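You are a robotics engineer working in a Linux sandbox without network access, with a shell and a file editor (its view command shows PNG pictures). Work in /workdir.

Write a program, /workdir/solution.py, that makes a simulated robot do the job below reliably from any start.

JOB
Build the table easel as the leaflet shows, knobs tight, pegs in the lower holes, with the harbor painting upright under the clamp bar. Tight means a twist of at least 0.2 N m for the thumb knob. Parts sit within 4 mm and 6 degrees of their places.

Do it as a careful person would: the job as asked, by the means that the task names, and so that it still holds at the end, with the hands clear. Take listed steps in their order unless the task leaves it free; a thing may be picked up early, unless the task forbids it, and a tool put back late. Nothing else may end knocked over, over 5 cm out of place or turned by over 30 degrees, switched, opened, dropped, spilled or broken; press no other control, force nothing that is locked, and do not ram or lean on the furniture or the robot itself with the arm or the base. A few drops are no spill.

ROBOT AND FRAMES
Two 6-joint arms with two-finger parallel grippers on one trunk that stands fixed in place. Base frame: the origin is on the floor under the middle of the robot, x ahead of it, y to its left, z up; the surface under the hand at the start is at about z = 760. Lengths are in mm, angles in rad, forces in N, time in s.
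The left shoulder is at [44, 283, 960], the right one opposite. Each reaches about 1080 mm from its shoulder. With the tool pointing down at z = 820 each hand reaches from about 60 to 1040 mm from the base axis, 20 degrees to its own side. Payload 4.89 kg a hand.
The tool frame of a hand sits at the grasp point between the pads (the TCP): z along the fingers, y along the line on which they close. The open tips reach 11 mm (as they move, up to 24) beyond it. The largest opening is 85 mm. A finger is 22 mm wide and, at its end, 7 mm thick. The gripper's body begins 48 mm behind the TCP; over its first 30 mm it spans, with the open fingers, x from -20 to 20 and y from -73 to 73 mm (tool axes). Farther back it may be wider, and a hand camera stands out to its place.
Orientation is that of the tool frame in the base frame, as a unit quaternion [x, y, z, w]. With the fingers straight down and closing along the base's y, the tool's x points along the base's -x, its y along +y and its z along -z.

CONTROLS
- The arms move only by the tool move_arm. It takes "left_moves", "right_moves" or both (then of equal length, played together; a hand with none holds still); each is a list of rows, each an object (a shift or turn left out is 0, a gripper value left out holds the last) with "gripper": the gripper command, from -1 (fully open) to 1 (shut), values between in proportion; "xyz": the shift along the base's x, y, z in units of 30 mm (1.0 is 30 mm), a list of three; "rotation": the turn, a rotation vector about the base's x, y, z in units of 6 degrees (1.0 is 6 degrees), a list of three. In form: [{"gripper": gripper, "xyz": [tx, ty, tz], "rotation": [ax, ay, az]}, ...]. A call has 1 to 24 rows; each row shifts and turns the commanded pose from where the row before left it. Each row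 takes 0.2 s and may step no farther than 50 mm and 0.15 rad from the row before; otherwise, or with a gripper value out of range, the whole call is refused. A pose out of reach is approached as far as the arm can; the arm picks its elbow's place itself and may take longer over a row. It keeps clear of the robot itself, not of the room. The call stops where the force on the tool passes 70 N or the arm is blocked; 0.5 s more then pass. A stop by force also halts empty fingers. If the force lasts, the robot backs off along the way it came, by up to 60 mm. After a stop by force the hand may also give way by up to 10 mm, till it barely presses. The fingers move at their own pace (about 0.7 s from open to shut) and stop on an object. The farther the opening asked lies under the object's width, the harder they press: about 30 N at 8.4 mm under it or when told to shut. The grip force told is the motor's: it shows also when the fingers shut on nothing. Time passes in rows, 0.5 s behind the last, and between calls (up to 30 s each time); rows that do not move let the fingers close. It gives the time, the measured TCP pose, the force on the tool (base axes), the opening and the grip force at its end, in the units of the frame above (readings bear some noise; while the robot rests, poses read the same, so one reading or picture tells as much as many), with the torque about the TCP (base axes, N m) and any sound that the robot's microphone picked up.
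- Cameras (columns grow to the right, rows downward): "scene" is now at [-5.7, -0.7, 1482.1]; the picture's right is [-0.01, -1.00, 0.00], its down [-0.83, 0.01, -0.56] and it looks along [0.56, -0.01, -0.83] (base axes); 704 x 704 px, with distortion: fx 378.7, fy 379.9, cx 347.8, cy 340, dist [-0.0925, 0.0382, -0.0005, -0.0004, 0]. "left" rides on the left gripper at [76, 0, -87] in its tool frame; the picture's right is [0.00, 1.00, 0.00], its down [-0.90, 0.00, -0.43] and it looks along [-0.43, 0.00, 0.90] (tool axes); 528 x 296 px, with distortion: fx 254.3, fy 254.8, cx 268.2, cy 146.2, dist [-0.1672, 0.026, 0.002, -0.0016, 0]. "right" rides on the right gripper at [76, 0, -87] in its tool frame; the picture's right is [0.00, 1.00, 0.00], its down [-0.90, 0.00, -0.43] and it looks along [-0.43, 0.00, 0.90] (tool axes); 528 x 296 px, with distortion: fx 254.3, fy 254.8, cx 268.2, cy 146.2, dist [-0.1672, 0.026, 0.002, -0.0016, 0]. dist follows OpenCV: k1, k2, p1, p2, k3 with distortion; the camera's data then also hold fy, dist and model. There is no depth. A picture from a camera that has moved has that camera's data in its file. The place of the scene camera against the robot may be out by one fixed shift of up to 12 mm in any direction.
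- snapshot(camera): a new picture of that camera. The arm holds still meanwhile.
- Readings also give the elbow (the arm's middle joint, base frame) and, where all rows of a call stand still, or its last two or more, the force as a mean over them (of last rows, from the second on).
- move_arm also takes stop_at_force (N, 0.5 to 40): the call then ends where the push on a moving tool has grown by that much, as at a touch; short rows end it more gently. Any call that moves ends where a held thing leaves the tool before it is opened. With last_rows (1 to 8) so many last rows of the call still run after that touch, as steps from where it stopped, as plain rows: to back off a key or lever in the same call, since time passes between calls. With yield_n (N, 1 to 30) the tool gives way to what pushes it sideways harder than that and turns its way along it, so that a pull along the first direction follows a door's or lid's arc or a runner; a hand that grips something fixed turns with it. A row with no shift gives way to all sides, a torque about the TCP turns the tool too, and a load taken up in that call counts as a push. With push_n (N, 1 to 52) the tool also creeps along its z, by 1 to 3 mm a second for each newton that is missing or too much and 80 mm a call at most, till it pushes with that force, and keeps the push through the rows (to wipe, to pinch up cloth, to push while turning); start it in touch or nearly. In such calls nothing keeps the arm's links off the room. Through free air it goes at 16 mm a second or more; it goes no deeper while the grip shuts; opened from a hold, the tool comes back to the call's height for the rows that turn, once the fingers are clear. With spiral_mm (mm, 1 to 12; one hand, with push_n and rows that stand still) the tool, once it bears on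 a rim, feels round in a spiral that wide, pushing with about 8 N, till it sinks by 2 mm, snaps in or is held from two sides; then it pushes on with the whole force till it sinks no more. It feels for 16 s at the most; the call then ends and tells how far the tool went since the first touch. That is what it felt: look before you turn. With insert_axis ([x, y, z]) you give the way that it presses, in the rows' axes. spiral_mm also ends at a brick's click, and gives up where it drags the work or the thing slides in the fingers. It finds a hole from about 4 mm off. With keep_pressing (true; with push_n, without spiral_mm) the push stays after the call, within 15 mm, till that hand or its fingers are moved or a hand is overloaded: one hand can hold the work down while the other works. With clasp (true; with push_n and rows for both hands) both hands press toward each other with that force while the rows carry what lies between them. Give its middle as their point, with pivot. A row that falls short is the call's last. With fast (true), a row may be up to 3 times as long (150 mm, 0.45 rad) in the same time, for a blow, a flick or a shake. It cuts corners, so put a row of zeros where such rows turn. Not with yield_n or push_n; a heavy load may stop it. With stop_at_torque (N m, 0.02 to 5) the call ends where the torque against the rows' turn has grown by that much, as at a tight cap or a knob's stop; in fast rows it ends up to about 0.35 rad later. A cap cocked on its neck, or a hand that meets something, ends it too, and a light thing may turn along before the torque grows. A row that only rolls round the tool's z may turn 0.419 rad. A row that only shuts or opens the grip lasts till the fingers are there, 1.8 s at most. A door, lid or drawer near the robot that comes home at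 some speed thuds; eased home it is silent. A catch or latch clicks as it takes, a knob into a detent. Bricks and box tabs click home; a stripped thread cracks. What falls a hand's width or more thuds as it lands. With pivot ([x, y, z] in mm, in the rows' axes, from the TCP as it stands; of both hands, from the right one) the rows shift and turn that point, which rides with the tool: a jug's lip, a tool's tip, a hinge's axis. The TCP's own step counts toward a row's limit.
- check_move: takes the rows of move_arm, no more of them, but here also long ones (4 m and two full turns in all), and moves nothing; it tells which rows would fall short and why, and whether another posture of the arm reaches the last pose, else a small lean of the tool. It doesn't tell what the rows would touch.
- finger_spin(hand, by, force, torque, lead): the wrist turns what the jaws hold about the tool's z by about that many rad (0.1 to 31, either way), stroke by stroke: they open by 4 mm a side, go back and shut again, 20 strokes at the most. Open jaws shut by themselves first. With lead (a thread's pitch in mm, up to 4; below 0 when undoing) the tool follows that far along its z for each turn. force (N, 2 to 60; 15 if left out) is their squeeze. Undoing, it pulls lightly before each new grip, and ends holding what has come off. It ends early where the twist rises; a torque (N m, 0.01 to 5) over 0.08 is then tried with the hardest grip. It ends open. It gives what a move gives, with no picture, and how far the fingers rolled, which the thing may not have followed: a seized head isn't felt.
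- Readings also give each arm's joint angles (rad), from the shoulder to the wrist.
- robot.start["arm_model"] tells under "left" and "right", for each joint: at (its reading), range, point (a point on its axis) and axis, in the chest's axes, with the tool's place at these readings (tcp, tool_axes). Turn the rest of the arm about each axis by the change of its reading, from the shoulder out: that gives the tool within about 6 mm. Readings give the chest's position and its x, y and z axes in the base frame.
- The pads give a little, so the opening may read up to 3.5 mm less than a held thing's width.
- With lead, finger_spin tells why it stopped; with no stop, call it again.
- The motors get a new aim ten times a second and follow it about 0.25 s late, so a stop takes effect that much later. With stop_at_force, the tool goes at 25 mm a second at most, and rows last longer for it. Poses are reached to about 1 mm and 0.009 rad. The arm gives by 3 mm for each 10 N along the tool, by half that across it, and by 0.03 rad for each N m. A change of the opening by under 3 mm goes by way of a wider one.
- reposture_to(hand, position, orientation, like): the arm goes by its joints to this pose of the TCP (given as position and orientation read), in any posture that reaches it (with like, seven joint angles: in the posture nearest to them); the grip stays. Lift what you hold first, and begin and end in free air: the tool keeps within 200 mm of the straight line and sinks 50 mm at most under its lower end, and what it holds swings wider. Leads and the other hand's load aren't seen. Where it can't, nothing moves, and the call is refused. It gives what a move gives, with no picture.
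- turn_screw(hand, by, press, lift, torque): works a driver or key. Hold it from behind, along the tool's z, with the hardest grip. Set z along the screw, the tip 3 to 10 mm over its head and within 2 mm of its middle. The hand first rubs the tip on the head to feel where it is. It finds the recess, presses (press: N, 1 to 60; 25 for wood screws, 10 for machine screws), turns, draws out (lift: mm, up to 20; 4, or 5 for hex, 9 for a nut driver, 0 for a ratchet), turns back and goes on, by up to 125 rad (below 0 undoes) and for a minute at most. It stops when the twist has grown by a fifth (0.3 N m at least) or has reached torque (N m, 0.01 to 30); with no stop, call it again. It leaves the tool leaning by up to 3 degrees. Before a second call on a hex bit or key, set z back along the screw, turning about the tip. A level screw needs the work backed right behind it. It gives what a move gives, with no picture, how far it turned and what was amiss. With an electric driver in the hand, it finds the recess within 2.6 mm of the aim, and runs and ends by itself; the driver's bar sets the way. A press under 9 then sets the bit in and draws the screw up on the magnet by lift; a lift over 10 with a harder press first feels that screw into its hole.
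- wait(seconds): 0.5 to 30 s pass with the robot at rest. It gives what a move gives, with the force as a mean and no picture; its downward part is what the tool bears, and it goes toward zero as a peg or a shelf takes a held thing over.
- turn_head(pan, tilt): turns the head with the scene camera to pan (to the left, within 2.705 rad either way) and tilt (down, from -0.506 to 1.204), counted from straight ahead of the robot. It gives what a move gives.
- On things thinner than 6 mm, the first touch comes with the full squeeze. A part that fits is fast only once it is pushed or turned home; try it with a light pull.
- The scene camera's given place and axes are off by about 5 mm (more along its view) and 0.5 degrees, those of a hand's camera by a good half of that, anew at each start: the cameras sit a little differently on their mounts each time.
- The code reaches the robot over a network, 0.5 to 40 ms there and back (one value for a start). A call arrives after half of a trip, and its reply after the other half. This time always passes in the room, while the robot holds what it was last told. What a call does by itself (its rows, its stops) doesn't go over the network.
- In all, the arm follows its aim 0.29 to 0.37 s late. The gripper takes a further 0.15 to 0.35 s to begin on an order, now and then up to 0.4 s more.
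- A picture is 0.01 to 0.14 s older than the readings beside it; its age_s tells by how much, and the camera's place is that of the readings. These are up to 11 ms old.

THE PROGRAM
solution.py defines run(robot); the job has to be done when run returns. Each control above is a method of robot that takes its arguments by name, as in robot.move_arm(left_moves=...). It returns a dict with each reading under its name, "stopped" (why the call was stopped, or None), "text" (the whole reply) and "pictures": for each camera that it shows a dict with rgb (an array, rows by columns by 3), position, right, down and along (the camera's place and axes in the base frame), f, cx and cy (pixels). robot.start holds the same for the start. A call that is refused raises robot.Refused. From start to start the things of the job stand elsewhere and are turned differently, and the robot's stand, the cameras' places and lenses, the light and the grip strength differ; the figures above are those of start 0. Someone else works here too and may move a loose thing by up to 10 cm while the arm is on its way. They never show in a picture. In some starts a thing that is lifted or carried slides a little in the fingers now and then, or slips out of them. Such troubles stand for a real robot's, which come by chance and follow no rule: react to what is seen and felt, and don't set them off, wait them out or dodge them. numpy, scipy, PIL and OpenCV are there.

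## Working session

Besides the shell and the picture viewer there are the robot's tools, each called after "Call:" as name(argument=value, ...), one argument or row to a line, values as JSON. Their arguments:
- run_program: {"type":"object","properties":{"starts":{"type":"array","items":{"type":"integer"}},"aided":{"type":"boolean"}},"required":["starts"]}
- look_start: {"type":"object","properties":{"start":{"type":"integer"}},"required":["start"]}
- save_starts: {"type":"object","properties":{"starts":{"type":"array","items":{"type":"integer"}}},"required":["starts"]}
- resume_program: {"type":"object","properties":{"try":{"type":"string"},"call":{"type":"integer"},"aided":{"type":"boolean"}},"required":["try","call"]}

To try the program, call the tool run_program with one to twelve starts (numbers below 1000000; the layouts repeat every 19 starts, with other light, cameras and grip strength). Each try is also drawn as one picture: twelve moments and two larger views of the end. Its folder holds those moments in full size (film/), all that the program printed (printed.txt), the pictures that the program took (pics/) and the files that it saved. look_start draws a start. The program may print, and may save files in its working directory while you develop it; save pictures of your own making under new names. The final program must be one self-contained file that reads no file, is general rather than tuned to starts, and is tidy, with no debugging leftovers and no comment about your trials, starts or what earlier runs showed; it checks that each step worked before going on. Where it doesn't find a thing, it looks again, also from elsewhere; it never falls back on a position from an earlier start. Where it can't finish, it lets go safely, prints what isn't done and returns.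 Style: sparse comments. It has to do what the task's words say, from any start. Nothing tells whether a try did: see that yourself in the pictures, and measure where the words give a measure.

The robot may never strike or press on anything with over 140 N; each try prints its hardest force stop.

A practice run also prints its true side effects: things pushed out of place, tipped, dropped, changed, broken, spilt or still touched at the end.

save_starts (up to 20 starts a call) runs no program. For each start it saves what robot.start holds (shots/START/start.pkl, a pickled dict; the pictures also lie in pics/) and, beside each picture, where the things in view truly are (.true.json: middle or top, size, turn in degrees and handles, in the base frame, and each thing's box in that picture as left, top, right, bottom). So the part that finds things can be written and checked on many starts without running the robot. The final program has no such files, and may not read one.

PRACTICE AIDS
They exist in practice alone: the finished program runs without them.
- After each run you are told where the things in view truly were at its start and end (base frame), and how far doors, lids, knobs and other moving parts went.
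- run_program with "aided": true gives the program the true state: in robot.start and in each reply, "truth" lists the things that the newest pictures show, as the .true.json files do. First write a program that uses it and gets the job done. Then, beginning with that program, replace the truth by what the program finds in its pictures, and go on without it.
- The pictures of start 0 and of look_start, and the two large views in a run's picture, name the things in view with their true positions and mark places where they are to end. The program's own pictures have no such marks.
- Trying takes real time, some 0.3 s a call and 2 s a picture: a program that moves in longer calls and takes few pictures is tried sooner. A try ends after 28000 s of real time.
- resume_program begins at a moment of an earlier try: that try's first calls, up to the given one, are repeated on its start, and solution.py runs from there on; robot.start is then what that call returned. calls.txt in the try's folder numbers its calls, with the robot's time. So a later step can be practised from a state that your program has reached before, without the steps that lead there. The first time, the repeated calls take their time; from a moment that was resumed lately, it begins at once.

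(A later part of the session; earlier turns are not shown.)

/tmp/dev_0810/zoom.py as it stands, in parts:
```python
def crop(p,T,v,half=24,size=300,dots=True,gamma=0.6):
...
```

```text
[888 1961s] still post sup 0.69 weak 0.40 len 103 d=[-0.2  0.2 -0.2] r=[-0.  0. -0.]
[888 1961s] align 0.84 [-2.37 -1.35 42.15] 0.38
[893 1965s] grip top rail sup 0.66 weak 0.65 len 869 d=[ 0.  -0.2 -0.1] r=[-0.2 -0.  -0.1]
[893 1965s] still post sup 0.75 weak 0.74 len 76 d=[0.1 0.2 0.1] r=[ 0. -0.  0.]
[893 1965s] still post sup 0.70 weak 0.64 len 73 d=[ 0.  -0.  -0.2] r=[-0. -0.  0.]
[893 1965s] align 0.30 [0.07 0.16 9.02] 0.27
[894 1967s] == checkpoint aligned top rail
[899 1974s] enter None [ 0.51  0.06 -5.74] [-0.7 -0.6 -1.2] [0.01 0.03 0.01]
[901 1978s] home stopped [-0.3  -0.41  0.68] [0.9 0.5 0.5] [-0.03  0.03 -0.04]
[909 1984s] seat top rail sup 0.73 weak 0.68 len 828 d=[-0.3 -0.7  0.9] r=[-1.1 -0.2  0.2]
[909 1984s] result [-0.34 -0.67  0.93] 1.12
[910 1986s] == checkpoint end
[920 2014s] track base sup 0.58 weak 0.52 len 1397 d=[ 0.2  0.1 -0. ] r=[0.  0.  0.1]
[920 2014s] review knob sup 0.79 weak 0.77 len 175 d=[ 0.2 -0.5 -1.2] r=[ 0. -0.  0.]
[920 2014s] review knob sup 0.83 weak 0.81 len 160 d=[ 0.7 -0.7 -0.6] r=[-0.  0. -0.]
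[920 2014s] review peg sup 0.34 weak 0.30 len 66 d=[-0.9  0.3  0.3] r=[-0. -0. -0.]
[920 2014s] review peg sup 0.53 weak 0.45 len 66 d=[2.1 0.6 0.3] r=[-0.  0.  0.]
[920 2014s] review ledge sup 0.60 weak 0.56 len 708 d=[ 0.  -1.4 -0.2] r=[0.3 0.1 0.1]
[920 2014s] review painting sup 0.38 weak 0.25 len 928 d=[ 0.4 -1.1  1.8] r=[-0.2  0.1 -0. ]
[920 2014s] review clamp bar sup 0.81 weak 0.64 len 653 d=[-1.5  1.   0.6] r=[-0.  -0.2 -0.1]
[920 2014s] review top rail sup 0.80 weak 0.79 len 119 d=[-0.3 -0.2  0.5] r=[0.  0.1 0. ]
[921 2017s] == checkpoint trouble
The easel is built.
[922 2022s] cpu 296.01

start 53: the program ran to its end; ended at 2111 s after 924 calls; force stops 0; side effects: none; picture: runs/018_start53/film.png
truly, at the start (base frame, mm): easel base middle [723.0, 49.0, 779.0], turned -5.0 degrees; socket rail middle [807.0, 363.0, 796.0], turned -91.0 degrees; easel post middle [632.0, 314.0, 781.0], turned 90.0 degrees; stop peg middle [671.0, -314.0, 775.0], turned -90.0 degrees; easel post middle [579.0, 302.0, 767.0], turned -91.0 degrees; stop peg middle [671.0, -364.0, 775.0], turned -90.0 degrees; easel ledge middle [740.0, 364.0, 787.0], turned -91.0 degrees; harbor painting middle [786.0, -200.0, 782.0], turned -90.0 degrees; clamp bar middle [692.0, -200.0, 780.0], turned -90.0 degrees; top rail middle [633.0, -200.0, 787.0], turned -90.0 degrees; thumb knob middle [794.0, -439.0, 770.0], turned 140.0 degrees; thumb knob middle [626.0, -427.0, 770.0], turned -111.0 degrees; easel post board middle [718.0, 364.0, 768.0], turned -91.0 degrees; easel knob board middle [728.0, -250.0, 770.0], turned -90.0 degrees; easel leaflet middle [972.0, 50.0, 895.0], turned -90.0 degrees
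truly, at the end (base frame, mm): easel base middle [708.0, 48.0, 779.0], turned -90.0 degrees; socket rail middle [708.0, 48.0, 808.0], turned -90.0 degrees; easel post middle [732.0, 3.0, 912.0], turned 0.0 degrees; stop peg middle [715.0, 3.0, 860.0], turned -94.0 degrees; easel post middle [732.0, 93.0, 912.0], turned 0.0 degrees; stop peg middle [715.0, 92.0, 860.0], turned -102.0 degrees; easel ledge middle [717.0, 47.0, 878.0], turned -90.0 degrees; harbor painting middle [726.0, 47.0, 933.0], turned -90.0 degrees; clamp bar middle [743.0, 48.0, 986.0], turned -90.0 degrees; top rail middle [757.0, 48.0, 1026.0], turned -91.0 degrees; thumb knob middle [708.0, -57.0, 802.0], turned 61.0 degrees; thumb knob middle [708.0, 153.0, 802.0], turned 164.0 degrees; easel post board middle [718.0, 364.0, 768.0], turned -91.0 degrees; easel knob board middle [728.0, -250.0, 770.0], turned -90.0 degrees
truly, parts that move: watercolour set lid turns from 0 (shut) to 184 (open) degrees: -0 at the start, -0 to -0 on the way, -0 at the end
 post sup 0.60 weak 0.58 len 163 d=[-0.8 -0.1 -0.5] r=[-0.1 -0.  -0.1]
[866 2006s] track top rail sup 0.68 weak 0.67 len 959 d=[ 0.7 -1.3 -0.6] r=[-3.5  0.3 -0.2]
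[866 2006s] rival top rail sup 0.69 weak 0.67 len 959 d=[ 0.6 -1.3 -0.7] r=[-3.6  0.3 -0.2] 369.49 370.59
[866 2006s] plan top rail right 1.29 1.17 14.00 [-12.5   0.   28.8] r=[  0. 145.   0.]
[871 2022s] last look top rail sup 0.83 weak 0.65 len 497 d=[ 0.   0.1 -0.3] r=[0.2 0.2 0. ]
[875 2026s] last look top rail sup 0.80 weak 0.57 len 507 d=[ 0.3 -0.3 -0.3] r=[ 0.  -0.1 -0. ]
[878 2031s] descent None [0.86 0.41]
[883 2038s] shut 27.90 28 [0.5 0.9 0.1]
[886 2041s] == checkpoint lifted top rail
[893 2055s] grip top rail sup 0.77 weak 0.77 len 800 d=[-0.4 -0.3 -0. ] r=[-0.2 -0.  -0.2]
[893 2055s] still post sup 0.68 weak 0.55 len 205 d=[-0.4 -0.1 -0.1] r=[ 0.  0. -0.]
[893 2055s] still post sup 0.78 weak 0.75 len 92 d=[0.4 0.4 0.5] r=[ 0.  0. -0.]
[893 2055s] align 0.60 [-0.07 -1.16 42.15] 0.41
[899 2061s] grip top rail sup 0.78 weak 0.73 len 769 d=[0.1 0.1 0.1] r=[-0.   0.1  0.1]
[899 2061s] still post sup 0.82 weak 0.78 len 232 d=[-0.1 -0.1  0. ] r=[ 0.  0. -0.]
[899 2061s] still post sup 0.79 weak 0.77 len 79 d=[0.1 0.1 0. ] r=[ 0. -0. -0.]
[899 2061s] align 0.19 [-0.35  0.28  9.6 ] 0.31
[900 2063s] == checkpoint aligned top rail
[903 2068s] enter None [-0.06  1.01 -7.27] [-0.7  0.8 -1.2] [0. 0. 0.]
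[904 2072s] home stopped [-0.55  0.56  0.33] [ 0.3 -0.9  0.7] [ 0.   -0.03  0.  ]
[912 2078s] seat top rail sup 0.77 weak 0.72 len 824 d=[-0.5 -0.2  0.6] r=[-0.1  0.1  0.1]
[912 2078s] result [-0.47 -0.15  0.62] 0.24
[913 2080s] == checkpoint end
[922 2104s] track base sup 0.58 weak 0.53 len 1563 d=[ 0.   0.7 -0.3] r=[-0.  0.  0.]
[922 2104s] review knob sup 0.85 weak 0.83 len 168 d=[ 2.4  1.6 -0.2] r=[ 0.  0. -0.]
[922 2104s] review knob sup 0.87 weak 0.86 len 178 d=[ 1.8 -0.3 -0.3] r=[ 0. -0. -0.]
[922 2104s] review peg sup 0.58 weak 0.50 len 73 d=[-0.2  0.6  0.2] r=[-0.  0.  0.]
[922 2104s] review peg sup 0.62 weak 0.56 len 67 d=[0.2 0.9 0.1] r=[ 0. -0.  0.]
[922 2104s] review ledge sup 0.58 weak 0.51 len 691 d=[ 1.3 -0.6  0.3] r=[-0.2  0.3 -0.1]
[922 2104s] review painting sup 0.53 weak 0.38 len 914 d=[ 0.1  0.4 -0.9] r=[-0.1 -0.1  0. ]
[922 2104s] review clamp bar sup 0.90 weak 0.87 len 562 d=[-0.3  1.   0.3] r=[-0.5  0.   0.1]
[922 2104s] review top rail sup 0.77 weak 0.77 len 164 d=[ 0.1 -0.1  0.5] r=[ 0. -0. -0.]
[923 2106s] == checkpoint trouble
The easel is built.
[924 2111s] cpu 323.67

start 54: the program ran to its end; ended at 1956 s after 847 calls; force stops 0; side effects: none; picture: runs/018_start54/film.png
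truly, at the start (base frame, mm): easel base middle [749.0, 10.0, 779.0], turned -89.0 degrees; socket rail middle [816.0, 300.0, 796.0], turned -90.0 degrees; easel post middle [601.0, 302.0, 772.0], turned 87.0 degrees; stop peg middle [671.0, -364.0, 775.0], turned -90.0 degrees; easel post middle [690.0, 300.0, 783.0], turned -90.0 degrees; stop peg middle [671.0, -414.0, 775.0], turned -90.0 degrees; easel ledge middle [750.0, 300.0, 787.0], turned -90.0 degrees; harbor painting middle [786.0, -250.0, 782.0], turned -90.0 degrees; clamp bar middle [647.0, -259.0, 775.0], turned -21.0 degrees; top rail middle [809.0, -475.0, 772.0], turned 12.0 degrees; thumb knob middle [583.0, -350.0, 773.0], turned -87.0 degrees; thumb knob middle [616.0, -114.0, 770.0], turned 27.0 degrees; easel post board middle [728.0, 300.0, 768.0], turned -90.0 degrees; easel knob board middle [728.0, -300.0, 770.0], turned -90.0 degrees; easel leaflet middle [972.0, 0.0, 895.0], turned -90.0 degrees
truly, at the end (base frame, mm): easel base middle [749.0, 11.0, 779.0], turned -89.0 degrees; socket rail middle [750.0, 10.0, 808.0], turned -89.0 degrees; easel post middle [772.0, 55.0, 912.0], turned 1.0 degrees; stop peg middle [757.0, -35.0, 860.0], turned -89.0 degrees; easel post middle [774.0, -35.0, 912.0], turned 1.0 degrees; stop peg middle [756.0, 55.0, 860.0], turned -87.0 degrees; easel ledge middle [758.0, 9.0, 879.0], turned -89.0 degrees; harbor painting middle [766.0, 10.0, 933.0], turned -90.0 degrees; clamp bar middle [784.0, 11.0, 986.0], turned -89.0 degrees; top rail middle [798.0, 10.0, 1026.0], turned 91.0 degrees; thumb knob middle [751.0, -94.0, 802.0], turned 162.0 degrees; thumb knob middle [747.0, 115.0, 802.0], turned 21.0 degrees; easel knob board middle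 [728.0, -300.0, 770.0], turned -90.0 degrees; easel post board middle [728.0, 300.0, 768.0], turned -90.0 degrees
truly, parts that move: watercolour set lid turns from 0 (shut) to 184 (open) degrees: -0 at the start, -0 to -0 on the way, -0 at the end
 weak 0.58 len 179 d=[-0.8  0.3  0.3] r=[0.1 0.  0.1]
[790 1853s] track top rail sup 0.82 weak 0.61 len 956 d=[0.4 0.1 0.2] r=[ 0.1  0.2 -0. ]
[790 1853s] rival top rail sup 0.82 weak 0.61 len 956 d=[0.4 0.1 0.2] r=[ 0.1  0.2 -0. ] 493.37 493.72
[790 1853s] plan top rail right 1.65 1.67 14.00 [-32.5   0.   28.8] r=[  0. 145.   0.]
[794 1864s] last look top rail sup 0.78 weak 0.62 len 396 d=[-0.  -0.2 -0.1] r=[ 0.1 -0.2  0. ]
[798 1867s] last look top rail sup 0.63 weak 0.59 len 359 d=[ 0.5  0.2 -0.1] r=[ 0.2 -0.1 -0.1]
[800 1872s] descent None [0.84 0.26]
[805 1878s] shut 28.00 28 [-0.9 -0.1 -0.4]
[808 1881s] == checkpoint lifted top rail
[815 1898s] grip top rail sup 0.78 weak 0.70 len 554 d=[ 0.9 -0.4 -0.3] r=[-0.1 -0.3  0.7]
[815 1898s] still post sup 0.70 weak 0.60 len 266 d=[ 0.5  0.5 -0.3] r=[-0. -0.  0.]
[815 1898s] still post sup 0.79 weak 0.77 len 97 d=[ 0.8 -0.5 -0.3] r=[-0. -0.  0.]
[815 1898s] align 0.53 [ 1.32  0.71 42.06] 0.36
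[819 1902s] grip top rail sup 0.80 weak 0.74 len 500 d=[-0.2 -0.5  0.6] r=[-0.1  0.1  0.2]
[819 1902s] still post sup 0.77 weak 0.75 len 218 d=[ 0.6  0.1 -0. ] r=[-0. -0.  0.]
[819 1902s] still post sup 0.77 weak 0.76 len 66 d=[ 0.1 -0.  -0.1] r=[-0. -0.  0.]
[819 1902s] align 0.95 [-0.19 -0.56  9.19] 0.27
[820 1904s] == checkpoint aligned top rail
[825 1911s] enter None [-0.25 -0.56 -6.56] [-0.2  0.  -0.5] [-0.03  0.03  0.  ]
[826 1915s] home stopped [ 0.21 -0.93  1.01] [0.2 0.5 1.5] [ 0.07 -0.02 -0.02]
[834 1922s] seat top rail sup 0.79 weak 0.69 len 679 d=[ 0.2 -0.2  0.1] r=[-1.  -0.  -0.3]
[834 1922s] result [ 0.2  -0.23  0.09] 1.02
[835 1923s] == checkpoint end
[845 1948s] track base sup 0.61 weak 0.52 len 1379 d=[ 0.5  0.2 -0. ] r=[ 0.   0.  -0.2]
[845 1948s] review knob sup 0.81 weak 0.79 len 171 d=[-0.1 -0.6 -0.3] r=[ 0. -0. -0.]
[845 1948s] review knob sup 0.82 weak 0.79 len 171 d=[ 1.2 -0.8 -0.7] r=[ 0.  0. -0.]
[845 1948s] review peg sup 0.37 weak 0.32 len 81 d=[-1.3 -0.7  0.8] r=[-0.  0. -0.]
[845 1948s] review peg sup 0.50 weak 0.43 len 74 d=[-1.1 -0.3  0. ] r=[-0. -0. -0.]
[845 1948s] review ledge sup 0.62 weak 0.57 len 620 d=[-0.4 -1.9 -2.6] r=[ 0.2  0.3 -0.1]
[845 1948s] review painting sup 0.52 weak 0.48 len 770 d=[0.9 0.2 0.3] r=[-0.2 -0.2  0.1]
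[845 1948s] review clamp bar sup 0.86 weak 0.79 len 582 d=[-0.2 -0.1  1. ] r=[-0.3 -0.1  0. ]
[845 1948s] review top rail sup 0.86 weak 0.85 len 76 d=[-0.2 -0.1  0.8] r=[ 0. -0.  0.]
[846 1951s] == checkpoint trouble
The easel is built.
[847 1956s] cpu 298.20

start 56: the program ran to its end; ended at 2165 s after 947 calls; force stops 0; side effects: none; picture: runs/018_start56/film.png
truly, at the start (base frame, mm): easel base middle [661.0, -57.0, 779.0], turned 98.0 degrees; socket rail middle [766.0, 250.0, 796.0], turned -90.0 degrees; easel post middle [564.0, 220.0, 779.0], turned -74.0 degrees; stop peg middle [621.0, -414.0, 775.0], turned -90.0 degrees; easel post middle [640.0, 250.0, 783.0], turned -90.0 degrees; stop peg middle [621.0, -464.0, 775.0], turned -90.0 degrees; easel ledge middle [700.0, 250.0, 787.0], turned -90.0 degrees; harbor painting middle [736.0, -300.0, 782.0], turned -90.0 degrees; clamp bar middle [642.0, -300.0, 780.0], turned -90.0 degrees; top rail middle [570.0, -341.0, 785.0], turned -92.0 degrees; thumb knob middle [693.0, -532.0, 770.0], turned 152.0 degrees; thumb knob middle [566.0, -455.0, 778.0], turned 167.0 degrees; easel post board middle [678.0, 250.0, 768.0], turned -90.0 degrees; easel knob board middle [678.0, -350.0, 770.0], turned -90.0 degrees
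truly, at the end (base frame, mm): easel base middle [658.0, -51.0, 779.0], turned -90.0 degrees; socket rail middle [658.0, -52.0, 808.0], turned -90.0 degrees; easel post middle [682.0, -7.0, 912.0], turned 0.0 degrees; stop peg middle [665.0, -7.0, 860.0], turned 84.0 degrees; easel post middle [682.0, -97.0, 912.0], turned 0.0 degrees; stop peg middle [666.0, -97.0, 860.0], turned -94.0 degrees; easel ledge middle [667.0, -53.0, 879.0], turned -90.0 degrees; harbor painting middle [675.0, -52.0, 933.0], turned -90.0 degrees; clamp bar middle [693.0, -52.0, 985.0], turned -90.0 degrees; top rail middle [707.0, -52.0, 1026.0], turned 90.0 degrees; thumb knob middle [658.0, -156.0, 802.0], turned 24.0 degrees; thumb knob middle [658.0, 54.0, 802.0], turned 36.0 degrees; easel knob board middle [678.0, -350.0, 770.0], turned -90.0 degrees; easel post board middle [678.0, 250.0, 768.0], turned -90.0 degrees
truly, parts that move: watercolour set lid turns from 0 (shut) to 184 (open) degrees: -0 at the start, -0 to -0 on the way, -0 at the end
up 0.58 weak 0.54 len 182 d=[ 0.   0.4 -0. ] r=[ 0.1 -0.   0.1]
[888 2062s] track top rail sup 0.70 weak 0.58 len 990 d=[0.3 0.2 0.2] r=[ 0.5  0.  -0.1]
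[888 2062s] rival top rail sup 0.70 weak 0.58 len 990 d=[0.3 0.1 0.1] r=[ 0.5  0.1 -0.2] 393.69 397.67
[888 2062s] plan top rail right 1.34 0.00 14.00 [ 0.   0.  26.8] r=[  0. 180.   0.]
[892 2067s] last look top rail sup 0.90 weak 0.84 len 491 d=[ 0.9  0.4 -0.3] r=[-0.1  0.4  0.2]
[896 2072s] last look top rail sup 0.89 weak 0.89 len 579 d=[ 0.   0.  -0.3] r=[-0.  0. -0.]
[901 2079s] descent None [1.05 0.36]
[904 2083s] shut 27.80 28 [ 0.4  0.4 -0.1]
[907 2087s] == checkpoint lifted top rail
[914 2106s] grip top rail sup 0.73 weak 0.69 len 774 d=[ 1.4  0.1 -0.2] r=[0.  0.7 0.1]
[914 2106s] still post sup 0.61 weak 0.46 len 83 d=[-0.5  0.  -0.8] r=[0. 0. 0.]
[914 2106s] still post sup 0.69 weak 0.68 len 97 d=[ 0.4 -0.3 -0.3] r=[-0. -0.  0.]
[914 2106s] align 1.48 [ 2.48 -0.3  43.09] 0.85
[920 2112s] grip top rail sup 0.72 weak 0.70 len 726 d=[-0.1 -0.   0.3] r=[ 0.1 -0.3 -0.2]
[920 2112s] still post sup 0.67 weak 0.61 len 52 d=[-0.1  0.3  0.1] r=[ 0. -0.  0.]
[920 2112s] still post sup 0.65 weak 0.64 len 74 d=[ 0.   0.  -0.2] r=[ 0. -0. -0.]
[920 2112s] align 0.35 [-0.05 -0.68  9.44] 0.54
[921 2114s] == checkpoint aligned top rail
[926 2121s] enter None [-0.93 -1.3  -8.16] [ 0.5  0.8 -0.8] [-0.01 -0.03 -0.02]
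[927 2125s] home stopped [ 0.1  -1.51 -0.34] [0.5 1.  1.4] [-0.08  0.04 -0.05]
[935 2131s] seat top rail sup 0.73 weak 0.67 len 774 d=[-0.4  0.6 -0.5] r=[-0.7  0.2 -0.1]
[935 2131s] result [-0.41  0.57 -0.48] 0.74
[936 2133s] == checkpoint end
[945 2158s] track base sup 0.59 weak 0.50 len 1412 d=[ 0.4 -0.  -0.2] r=[ 0.   0.  -0.1]
[945 2158s] review knob sup 0.79 weak 0.77 len 174 d=[ 0.9  0.6 -0.7] r=[-0.  0.  0.]
[945 2158s] review knob sup 0.82 weak 0.80 len 144 d=[ 0.4 -2.1 -1.2] r=[ 0. -0. -0.]
[945 2158s] review peg sup 0.44 weak 0.31 len 66 d=[-1.3 -0.4 -0.5] r=[ 0. -0. -0.]
[945 2158s] review peg sup 0.54 weak 0.45 len 66 d=[-1.   2.5  0.7] r=[-0.  0. -0.]
[945 2158s] review ledge sup 0.61 weak 0.56 len 628 d=[-0.3 -1.2 -0.4] r=[ 0.2  0.1 -0.1]
[945 2158s] review painting sup 0.44 weak 0.32 len 922 d=[ 0.6 -0.7 -0.2] r=[-0.2  0.1  0.1]
[945 2158s] review clamp bar sup 0.85 weak 0.71 len 617 d=[-0.3  1.7  0.6] r=[-0.6 -0.1  0.1]
[945 2158s] review top rail sup 0.81 weak 0.78 len 186 d=[-0.8  0.3  1.1] r=[ 0. -0. -0.]
[946 2161s] == checkpoint trouble
The easel is built.
[947 2164s] cpu 345.28
```

```bash
cd /workdir; for d in runs/018_start*; do echo "== $d: enters $(grep -c ' enter ' $d/printed.txt) homes $(grep -c ' home ' $d/printed.txt) touches $(grep -c ' touch ' $d/printed.txt)"; grep -E "Trying|Giving|While|STOP|SOUND|refind|dislodge|nudge|slid|ease out" $d/printed.txt | cut -c1-170 | head -8; grep " spin " $d/printed.txt | grep -v None | cut -c1-170; done
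```

```text
== runs/018_start38: enters 12 homes 9 touches 2
Trying again: the peg cannot be brought to its place with this grasp.
[172 493s] spin the twist at the wrist rose to the torque asked for : 3.56
[247 773s] spin the twist at the wrist rose to the torque asked for : 3.56
== runs/018_start39: enters 10 homes 10 touches 2
[177 503s] spin the twist at the wrist rose to the torque asked for : 4.503
[248 786s] spin the twist at the wrist rose to the torque asked for : 4.067
== runs/018_start41: enters 9 homes 10 touches 2
[176 522s] spin the twist at the wrist rose to the torque asked for : 3.805
[241 798s] spin the twist at the wrist rose to the torque asked for : 4.032
== runs/018_start44: enters 9 homes 9 touches 2
[215 598s] spin the twist at the wrist rose to the torque asked for : 4.869
[282 875s] spin the twist at the wrist rose to the torque asked for : 3.979
== runs/018_start46: enters 10 homes 9 touches 2
[221 621s] spin the twist at the wrist rose to the torque asked for : 5.009
[287 900s] spin the twist at the wrist rose to the torque asked for : 3.176
== runs/018_start50: enters 9 homes 9 touches 2
[523 1271s] STOP move_arm stopped in row 1 (left hand): the held thing left the tool; the commanded pose is now the measured one
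Trying again: the ledge slipped out of the fingers.
[550 1332s] refind ledge sup 0.66 weak 0.62 len 3889 d=[ 7.5 -7.6 12.2] r=[ -0.5   0.4 -92.1] 1806.39
[550 1332s] refind ledge sup 0.66 weak 0.62 len 3870 d=[ 7.5 -7.6 12.2] r=[ -0.5   0.4 -92.1] 1808.84
[550 1332s] refind ledge sup 0.67 weak 0.64 len 3883 d=[ 7.6 -7.6 12.1] r=[ -0.3   0.2 -92.1] 1839.31
[707 1669s] slid 528.74 582.65
[170 498s] spin the twist at the wrist rose to the torque asked for : 4.102
[233 769s] spin the twist at the wrist rose to the torque asked for : 3.543
== runs/018_start51: enters 10 homes 9 touches 2
[758 1733s] ease out left -100.00 [-7.07 -7.07  0.  ]
[229 626s] spin the twist at the wrist rose to the torque asked for : 4.957
[327 978s] spin the twist at the wrist rose to the torque asked for : 4.503
== runs/018_start52: enters 10 homes 12 touches 2
[180 516s] spin the twist at the wrist rose to the torque asked for : 5.027
[251 787s] spin the twist at the wrist rose to the torque asked for : 4.014
== runs/018_start53: enters 12 homes 9 touches 2
Trying again: the peg cannot be brought to its place with this grasp.
[767 1818s] slid 573.39 625.15
[180 519s] spin the twist at the wrist rose to the torque asked for : 4.032
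[242 790s] spin the twist at the wrist rose to the torque asked for : 4.311
== runs/018_start54: enters 9 homes 9 touches 2
[676 1637s] slid 407.72 580.66
[175 520s] spin the twist at the wrist rose to the torque asked for : 3.997
[275 890s] spin the twist at the wrist rose to the torque asked for : 4.433
== runs/018_start56: enters 11 homes 9 touches 2
[732 1737s] slid 426.73 581.49
[745 1752s] ease out left -100.00 [-10.   0.   0.]
[842 1926s] STOP move_arm stopped in row 9 (right hand): the held thing left the tool; the commanded pose is now the measured one
Trying again: the top rail slipped out of the fingers.
[867 1986s] refind top rail sup 0.77 weak 0.72 len 1765 d=[22.1 13.5  9. ] r=[-2.5  4.5 89. ] 828.62
[867 1986s] refind top rail sup 0.77 weak 0.72 len 1766 d=[22.  13.5  9. ] r=[-2.5  4.6 89. ] 828.65
[867 1986s] refind top rail sup 0.77 weak 0.72 len 1765 d=[22.  13.5  9. ] r=[-2.5  4.6 89. ] 828.98
[185 525s] spin the twist at the wrist rose to the torque asked for : 2.304
[249 803s] spin the twist at the wrist rose to the torque asked for : 3.491
```

```bash
cd /workdir; ls runs/018_start56 | grep -v "^fit_\|^state_"; ls runs/018_start56/film; python - <<'EOF'
from PIL import Image
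import glob
im=Image.open('runs/018_start56/film.png'); print(im.size)
for f in sorted(glob.glob('runs/018_start56/film/*')): print(f, Image.open(f).size)
EOF
```

```text
calls.txt
done.txt
film
film.png
pics
printed.txt
solution.py
00_0s.png
01_28s.png
02_83s.png
03_163s.png
04_258s.png
05_362s.png
06_769s.png
07_1063s.png
08_1316s.png
09_1539s.png
10_1897s.png
11_2165s.png
(1280, 1000)
runs/018_start56/film/00_0s.png (640, 400)
runs/018_start56/film/01_28s.png (640, 400)
runs/018_start56/film/02_83s.png (640, 400)
runs/018_start56/film/03_163s.png (640, 400)
runs/018_start56/film/04_258s.png (640, 400)
runs/018_start56/film/05_362s.png (640, 400)
runs/018_start56/film/06_769s.png (640, 400)
runs/018_start56/film/07_1063s.png (640, 400)
runs/018_start56/film/08_1316s.png (640, 400)
runs/018_start56/film/09_1539s.png (640, 400)
runs/018_start56/film/10_1897s.png (640, 400)
runs/018_start56/film/11_2165s.png (640, 400)
```

```bash
cd /workdir; cat > dev/ends.py <<'EOF'
import sys,glob
from PIL import Image, ImageDraw
ims=[]
for d in sorted(glob.glob('runs/%s_start*'%sys.argv[1])):
    im=Image.open(d+'/film.png').convert('RGB').crop((0,600,1280,1000))
    side=int(sys.argv[2]) if len(sys.argv)>2 else 0
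    im=im.crop((640*side+110,0,640*side+530,400)); ImageDraw.Draw(im).text((5,385),d[-8:],fill=(255,255,0)); ims.append(im)
W=4; out=Image.new('RGB',(420*W,400*((len(ims)+W-1)//W)))
for i,im in enumerate(ims): out.paste(im,(420*(i%W),400*(i//W)))
out.save('/tmp/ends.png')
EOF
python dev/ends.py 018 0; grep -n -B12 -A6 "cannot be brought" runs/018_start38/printed.txt | cut -c1-150; grep -n -B6 -A3 "cannot be brought" runs/018_start53/printed.txt | cut -c1-150
```

```text
154-[449 1106s] result [ 0.14 -1.38 -0.61] 0.20
155-[450 1107s] == checkpoint peg
156-[458 1125s] track base sup 0.66 weak 0.58 len 1350 d=[ 0.7  0.  -0.3] r=[0. 0. 0.]
157-[458 1125s] track post sup 0.76 weak 0.72 len 742 d=[ 0.1  1.  -0.5] r=[-0.  -0.1  0.5]
158-[466 1144s] track peg sup 0.74 weak 0.58 len 352 d=[-0.1  0.  -0.3] r=[ 2.2 -0.5 -0.7]
159-[466 1144s] rival peg sup 0.76 weak 0.61 len 350 d=[ 0.   0.1 -0.4] r=[ 2.6  3.1 -0.5] 156.59 161.02
160-[466 1144s] plan peg right 1.51 1.20 14.00 [  0.  -19.2  23.3] r=[-119.3  119.3   15.7]
161-[470 1158s] last look peg sup 0.62 weak 0.54 len 169 d=[ 0.4  0.3 -0.1] r=[-0.2  0.   0.2]
162-[474 1161s] last look peg sup 0.63 weak 0.52 len 188 d=[-0.1  0.5 -0.1] r=[-0.4  0.  -0.1]
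163-[479 1168s] descent None [2.06 0.35]
164-[482 1172s] shut 15.00 15 [ 0.  -0.5 -0.1]
165-[485 1175s] == checkpoint lifted peg
166:Trying again: the peg cannot be brought to its place with this grasp.
167-[486 1176s] == checkpoint trouble
168-[494 1193s] track base sup 0.73 weak 0.68 len 1432 d=[-0.1  1.  -0.3] r=[ 0.  0. -0.]
169-[494 1193s] track post sup 0.75 weak 0.71 len 727 d=[-0.1 -0.3  0.4] r=[-0.  -0.   0.1]
170-[495 1200s] == checkpoint trouble
171-[511 1234s] track peg sup 0.71 weak 0.57 len 363 d=[-3.  -0.5  0.3] r=[-0.1  0.  -0.3]
172-[511 1234s] rival peg sup 0.71 weak 0.56 len 366 d=[-3.1 -0.5  0.1] r=[ 0.4 -7.3 -0.3] 149.51 151.48
176-[530 1339s] plan peg right -0.83 1.20 14.00 [  0.  -19.2  23.3] r=[-119.3 -119.3  -15.7]
177-[534 1354s] last look peg sup 0.67 weak 0.64 len 157 d=[ 0.2  0.4 -0.1] r=[-0.  -0.   0.2]
178-[538 1358s] last look peg sup 0.66 weak 0.65 len 191 d=[ 0.1  0.1 -0.2] r=[-0.   0.   0.1]
179-[543 1365s] descent None [0.74 0.1 ]
180-[547 1370s] shut 14.80 15 [-0.2 -0.4  0.5]
181-[550 1374s] == checkpoint lifted peg
182:Trying again: the peg cannot be brought to its place with this grasp.
183-[551 1375s] == checkpoint trouble
184-[560 1401s] track base sup 0.75 weak 0.67 len 1584 d=[-0.6  0.2 -0.2] r=[ 0. -0. -0.]
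185-[560 1401s] track post sup 0.77 weak 0.72 len 738 d=[ 0.   0.2 -0.2] r=[-0.   0.   0.1]
```

View /workdir/runs/018_start56/film.png

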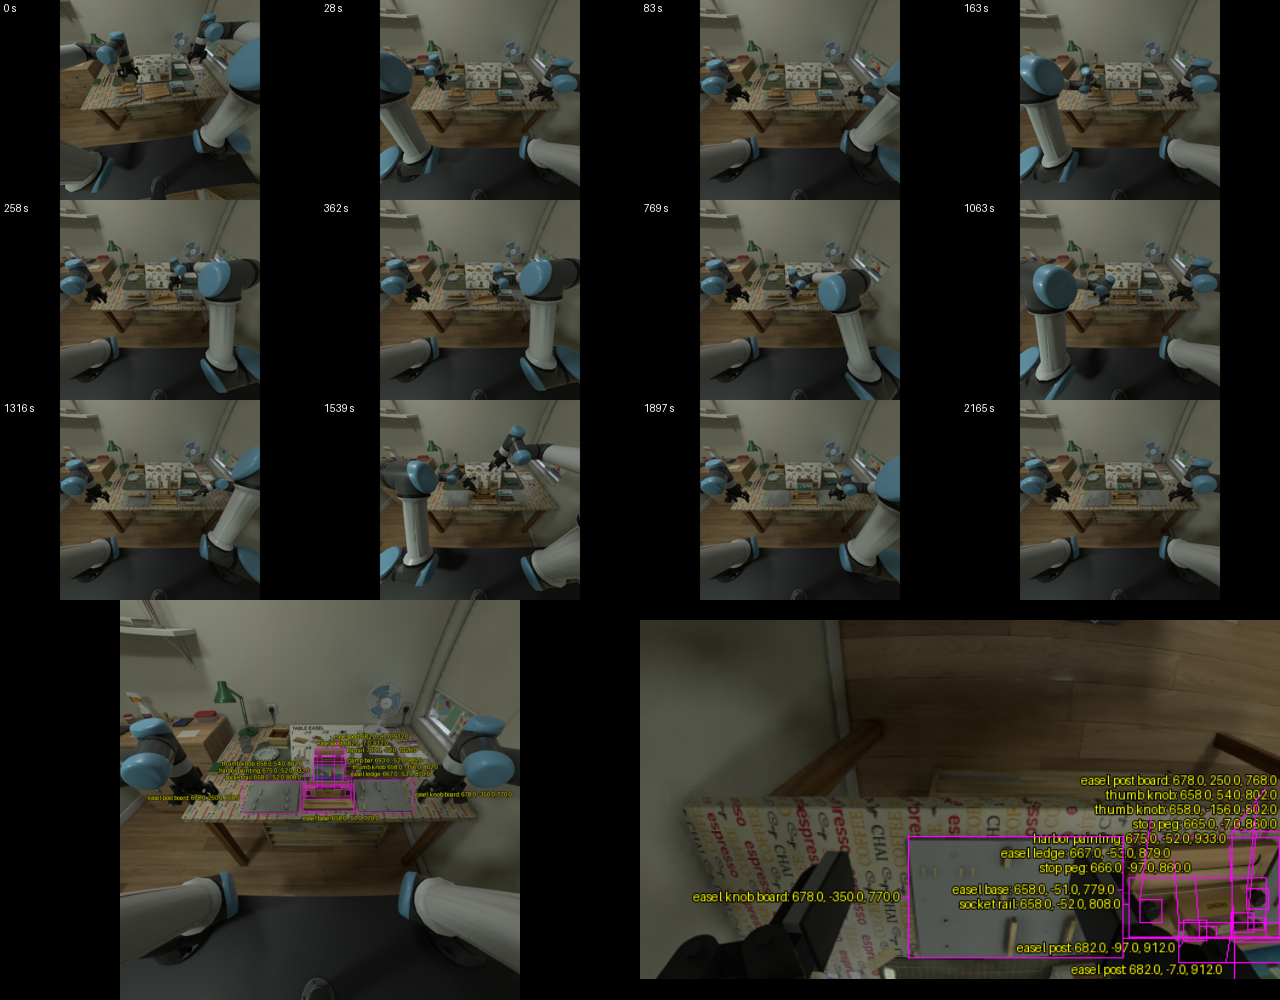

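```bash
cd /workdir; cat > dev/ends.py <<'EOF'
import sys,glob,re
import numpy as np
from PIL import Image, ImageDraw
ims=[]
for d in sorted(sum((glob.glob('runs/%s_start*'%a) for a in sys.argv[1:]),[])):
    fs=sorted(glob.glob(d+'/pics/*.png'),key=lambda f:int(re.findall(r'(\d+)_',f.split('/')[-1])[0]))
    a=np.asarray(Image.open(fs[-1]).convert('RGB'),float)[::-1,::-1]
    a=255*np.clip(a/np.percentile(a,99),0,1)**.8
    im=Image.fromarray(a.astype('uint8')); ImageDraw.Draw(im).text((5,5),d[5:],fill=(255,255,0)); ims.append(im)
W=3; out=Image.new('RGB',(528*W,296*((len(ims)+W-1)//W)))
for i,im in enumerate(ims): out.paste(im,(528*(i%W),296*(i//W)))
out.save('/tmp/ends.png')
EOF
python dev/ends.py 018; sed -n 170,200p runs/018_start38/printed.txt | cut -c1-150; echo; sed -n 183,205p runs/018_start53/printed.txt | cut -c1-150
```

```text
[495 1200s] == checkpoint trouble
[511 1234s] track peg sup 0.71 weak 0.57 len 363 d=[-3.  -0.5  0.3] r=[-0.1  0.  -0.3]
[511 1234s] rival peg sup 0.71 weak 0.56 len 366 d=[-3.1 -0.5  0.1] r=[ 0.4 -7.3 -0.3] 149.51 151.48
[511 1234s] plan peg right 1.45 0.70 14.00 [  0.  -24.5  22.2] r=[-110.4  110.4   29.6]
[516 1248s] last look peg sup 0.70 weak 0.62 len 162 d=[-0.3  0.3 -0.1] r=[-0.4  0.   0.1]
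[520 1252s] last look peg sup 0.69 weak 0.64 len 178 d=[ 0.2  0.3 -0.2] r=[-0.6  0.   0.1]
[525 1259s] descent None [0.94 0.31]
[530 1264s] shut 15.00 15 [ 0.4 -0.2  0.2]
[533 1268s] == checkpoint lifted peg
[541 1286s] grip peg sup 0.65 weak 0.57 len 172 d=[-0.3  0.4  0. ] r=[-0.2  0.  -0. ]
[541 1286s] still post sup 0.72 weak 0.60 len 469 d=[ 0.6 -1.1 -0.3] r=[-0.1  0.1 -0.1]
[541 1286s] align 1.64 [-2.2   2.85 42.02] 0.38
[546 1291s] grip peg sup 0.72 weak 0.68 len 173 d=[-0.5 -0.3 -0.1] r=[-0.3  0.1 -0.1]
[546 1291s] still post sup 0.76 weak 0.67 len 453 d=[ 0.5 -0.5 -0.3] r=[-0.1  0.1 -0. ]
[546 1291s] align 1.04 [-1.18  0.72  8.48] 0.23
[547 1293s] == checkpoint aligned peg
[550 1298s] enter None [ 0.19 -0.56 -6.63] [ 0.3  1.5 -0.9] [0.03 0.04 0.01]
[552 1302s] home stopped [ 0.1  -0.28 -1.19] [-0.9  1.1 -0.8] [0.04 0.06 0.03]
[560 1308s] seat peg sup 0.59 weak 0.55 len 184 d=[-0.1  1.2 -1.9] r=[-0.4 -0.   0.1]
[560 1308s] result [-0.12 -1.86 -1.17] 0.39
[561 1310s] == checkpoint ledge
[569 1329s] track base sup 0.73 weak 0.71 len 936 d=[-0.7 -0.2 -0.2] r=[-0.  -0.  -0.1]
[569 1329s] track post sup 0.69 weak 0.49 len 377 d=[ 1.2  1.4 -0.3] r=[ 0.1 -0.1 -0.2]
[569 1329s] track post sup 0.72 weak 0.54 len 381 d=[-1.1  2.9 -0.2] r=[ 0.3  0.2 -0. ]
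[577 1346s] track ledge sup 0.78 weak 0.74 len 2126 d=[-0.3 -0.3 -0.2] r=[-1.3 -0.1 -0.1]
[577 1346s] rival ledge sup 0.78 weak 0.74 len 2126 d=[-0.3 -0.3 -0.2] r=[-1.3 -0.1 -0.1] 1276.94 1278.01
[577 1346s] plan ledge left 1.19 2.95 14.00 [-85.7  -7.   21.4] r=[  0. 150.   0.]
[581 1358s] last look ledge sup 0.86 weak 0.80 len 487 d=[ 0.5 -0.4  0.2] r=[0.2 0.1 0.1]
[585 1362s] last look ledge sup 0.82 weak 0.71 len 422 d=[0.4 0.5 0.1] r=[ 0.3 -0.   0.1]
[590 1369s] descent None [0.93 0.44]
[592 1371s] shut 45.00 45 [0.1 0.3 0.7]

[551 1375s] == checkpoint trouble
[560 1401s] track base sup 0.75 weak 0.67 len 1584 d=[-0.6  0.2 -0.2] r=[ 0. -0. -0.]
[560 1401s] track post sup 0.77 weak 0.72 len 738 d=[ 0.   0.2 -0.2] r=[-0.   0.   0.1]
[561 1408s] == checkpoint trouble
[577 1448s] track peg sup 0.70 weak 0.50 len 364 d=[-0.3  1.4  0.8] r=[0.  0.6 0. ]
[577 1448s] rival peg sup 0.71 weak 0.51 len 365 d=[-0.3  1.3  0.7] r=[ 0.1 10.1  0.1] 146.61 149.35
[577 1448s] plan peg right 1.78 0.70 14.00 [  0.  -24.5  22.2] r=[-110.4 -110.4  -29.6]
[582 1461s] last look peg sup 0.75 weak 0.65 len 164 d=[-0.1 -0.1 -0.2] r=[0.2 0.  0. ]
[586 1465s] last look peg sup 0.74 weak 0.64 len 191 d=[ 0.1 -0.2 -0.2] r=[0.  0.  0.2]
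[589 1470s] descent None [1.95 0.14]
[591 1473s] shut 15.00 15 [-0.3  0.6 -0.1]
[594 1476s] == checkpoint lifted peg
[602 1498s] grip peg sup 0.69 weak 0.51 len 276 d=[ 0.3 -1.   0.2] r=[0.  0.  0.2]
[602 1498s] still post sup 0.78 weak 0.73 len 739 d=[ 0.2  0.1 -0.4] r=[-0.1  0.  -0. ]
[602 1498s] align 1.31 [ 1.24 -0.04 40.92] 0.39
[606 1502s] grip peg sup 0.68 weak 0.49 len 277 d=[ 0.2 -0.2 -0.2] r=[-0.2 -0.   0.3]
[606 1502s] still post sup 0.73 weak 0.73 len 912 d=[-0.5 -0.6  0.5] r=[-0.1  0.  -0.2]
[606 1502s] align 1.16 [ 0.41 -0.56  8.52] 0.39
[607 1504s] == checkpoint aligned peg
[612 1511s] enter None [ 0.78 -1.03 -6.58] [-0.3 -0.4  1.5] [ 0.07 -0.03  0.02]
[614 1515s] home stopped [-0.05 -0.98  0.48] [-0.6  0.5  1.2] [ 0.    0.03 -0.03]
[622 1522s] seat peg sup 0.58 weak 0.51 len 220 d=[-0.9  0.2 -1.1] r=[ 1.6 -0.   1.9]
[622 1522s] result [-0.9  -1.13 -0.15] 2.48
```

View /tmp/ends.png

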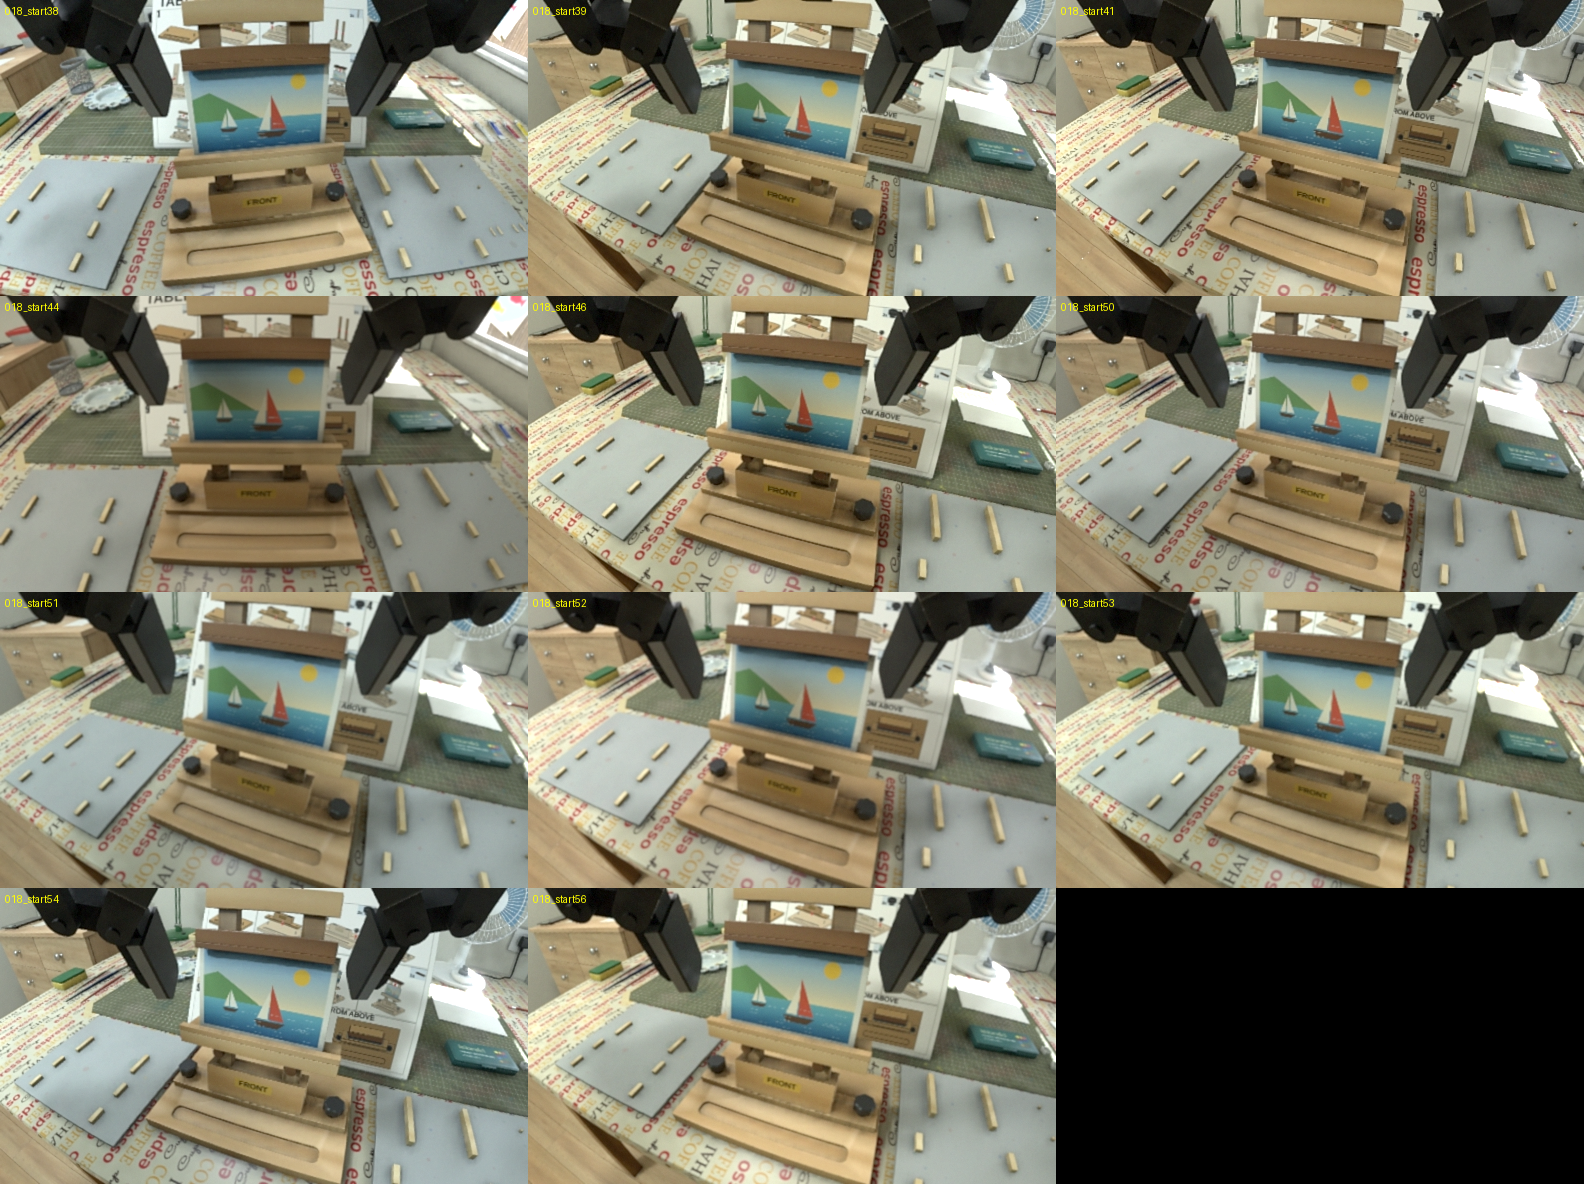

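```bash
cd /workdir; cat dev/off.py | head -50
```

```text
import sys,glob,pickle,time,types
sys.path.insert(0,'/workdir/dev')
src=''.join(open(f).read() for f in sorted(glob.glob('/workdir/dev/p[0-9]_*.py')))+open('/workdir/dev/x_dev.py').read()
open('/tmp/all.py','w').write(src)
exec(compile(src,'/tmp/all.py','exec'),globals())
from fake import Fake
def load(run,call):
    global STATE
    STATE=pickle.load(open(f'/workdir/runs/{run}/state_{call:04d}.pkl','rb'))
    f=Fake(int(run.split('start')[1])%19,globals()); f.start['arm_model']=STATE['model']
    f.start.update(STATE.get('reading',{})); f.r=dict(f.start)
    c=Cell(f); restore(c); return c
DRAW[0]=False

import json,os
def picture(f):
    d=json.load(open(f[:-4]+'.json')); d['rgb']=cv2.imread(f)[:,:,::-1].copy(); return d
PARTS=[Part(n,s) for n,s in [('base',BASE),('rail',RAIL),('ledge',LEDGE),('post',POST),('post',POST),('top',TOP),('clamp',CLAMP),('painting',PAINTING),('peg',PEG),('peg',PEG),('knob',KNOB),('knob',KNOB)]]
def load_fit(f):
    d=pickle.load(open(f,'rb')); run=os.path.dirname(f); vs=[]
    idx={g[:-5]+'.png':np.array(json.load(open(g))['position']) for g in sorted(glob.glob(run+'/pics/*.json')) if 'true' not in g}
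    last=''
    for given,cam,bl,th in d['views']:
        c=Camera(); vars(c).update(cam)
        cand=[g for g in idx if np.linalg.norm(idx[g]-given[:3,3])<1e-3]
        for g in cand:
            v=View(picture(g),c,Boxes(**bl),{PARTS[i]:Boxes(**b) for i,b in th.items()}); v.file=g; v.cam=g.split('_')[-1][:-4]
            v.cands=cand
            if len(d['views'])>0 and 'sums' in d and abs(v.rgb.sum()-d['sums'][len(vs)])<1: break
        vs.append(v)
    p=PARTS[d['part']]; p.T=d['T']
    return p,vs,d['args']
def show(p,T,vs,f='/tmp/m.png',sc=2):
    ims=[]
    for v in vs:
        im=cv2.resize(np.clip(255*(v.rgb/255.)**0.8*1.15,0,255).astype(np.uint8),None,fx=sc,fy=sc,interpolation=cv2.INTER_CUBIC)
        e=edge_evidence(p,T,v,2.5)
        if e is not None:
            uv=(v.project(apply(T,e[0]))+.5)*sc-.5
            m=(e[4]*np.exp(-.5*(e[3]/np.maximum(1,.6/e[2])[:,None])**2)).max(1)
            for q,k,r in zip(uv,m,e[5]): cv2.circle(im,tuple(int(t) for t in np.round(q*16)),20,((0,255,0) if r else (0,255,255)) if k>.4 else ((255,0,255) if r else (0,0,255)),-1,cv2.LINE_AA,4)
        ims.append(im[::-1,::-1])
    ims+=[ims[0]*0]*(len(ims)%2)
    cv2.imwrite(f,np.vstack([np.hstack(ims[i:i+2]) for i in range(0,len(ims),2)])[:,:,::-1])
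_load_fit=load_fit
def load_fit(f):
    p,vs,a=_load_fit(f)
    for q,b in vs[0].things.items():
        o=q.shape.opaque
        if q is not p: q.T=pose(b.centres[0],b.rotations[0])@inv(pose(o.centres[0],o.rotations[0]))
```

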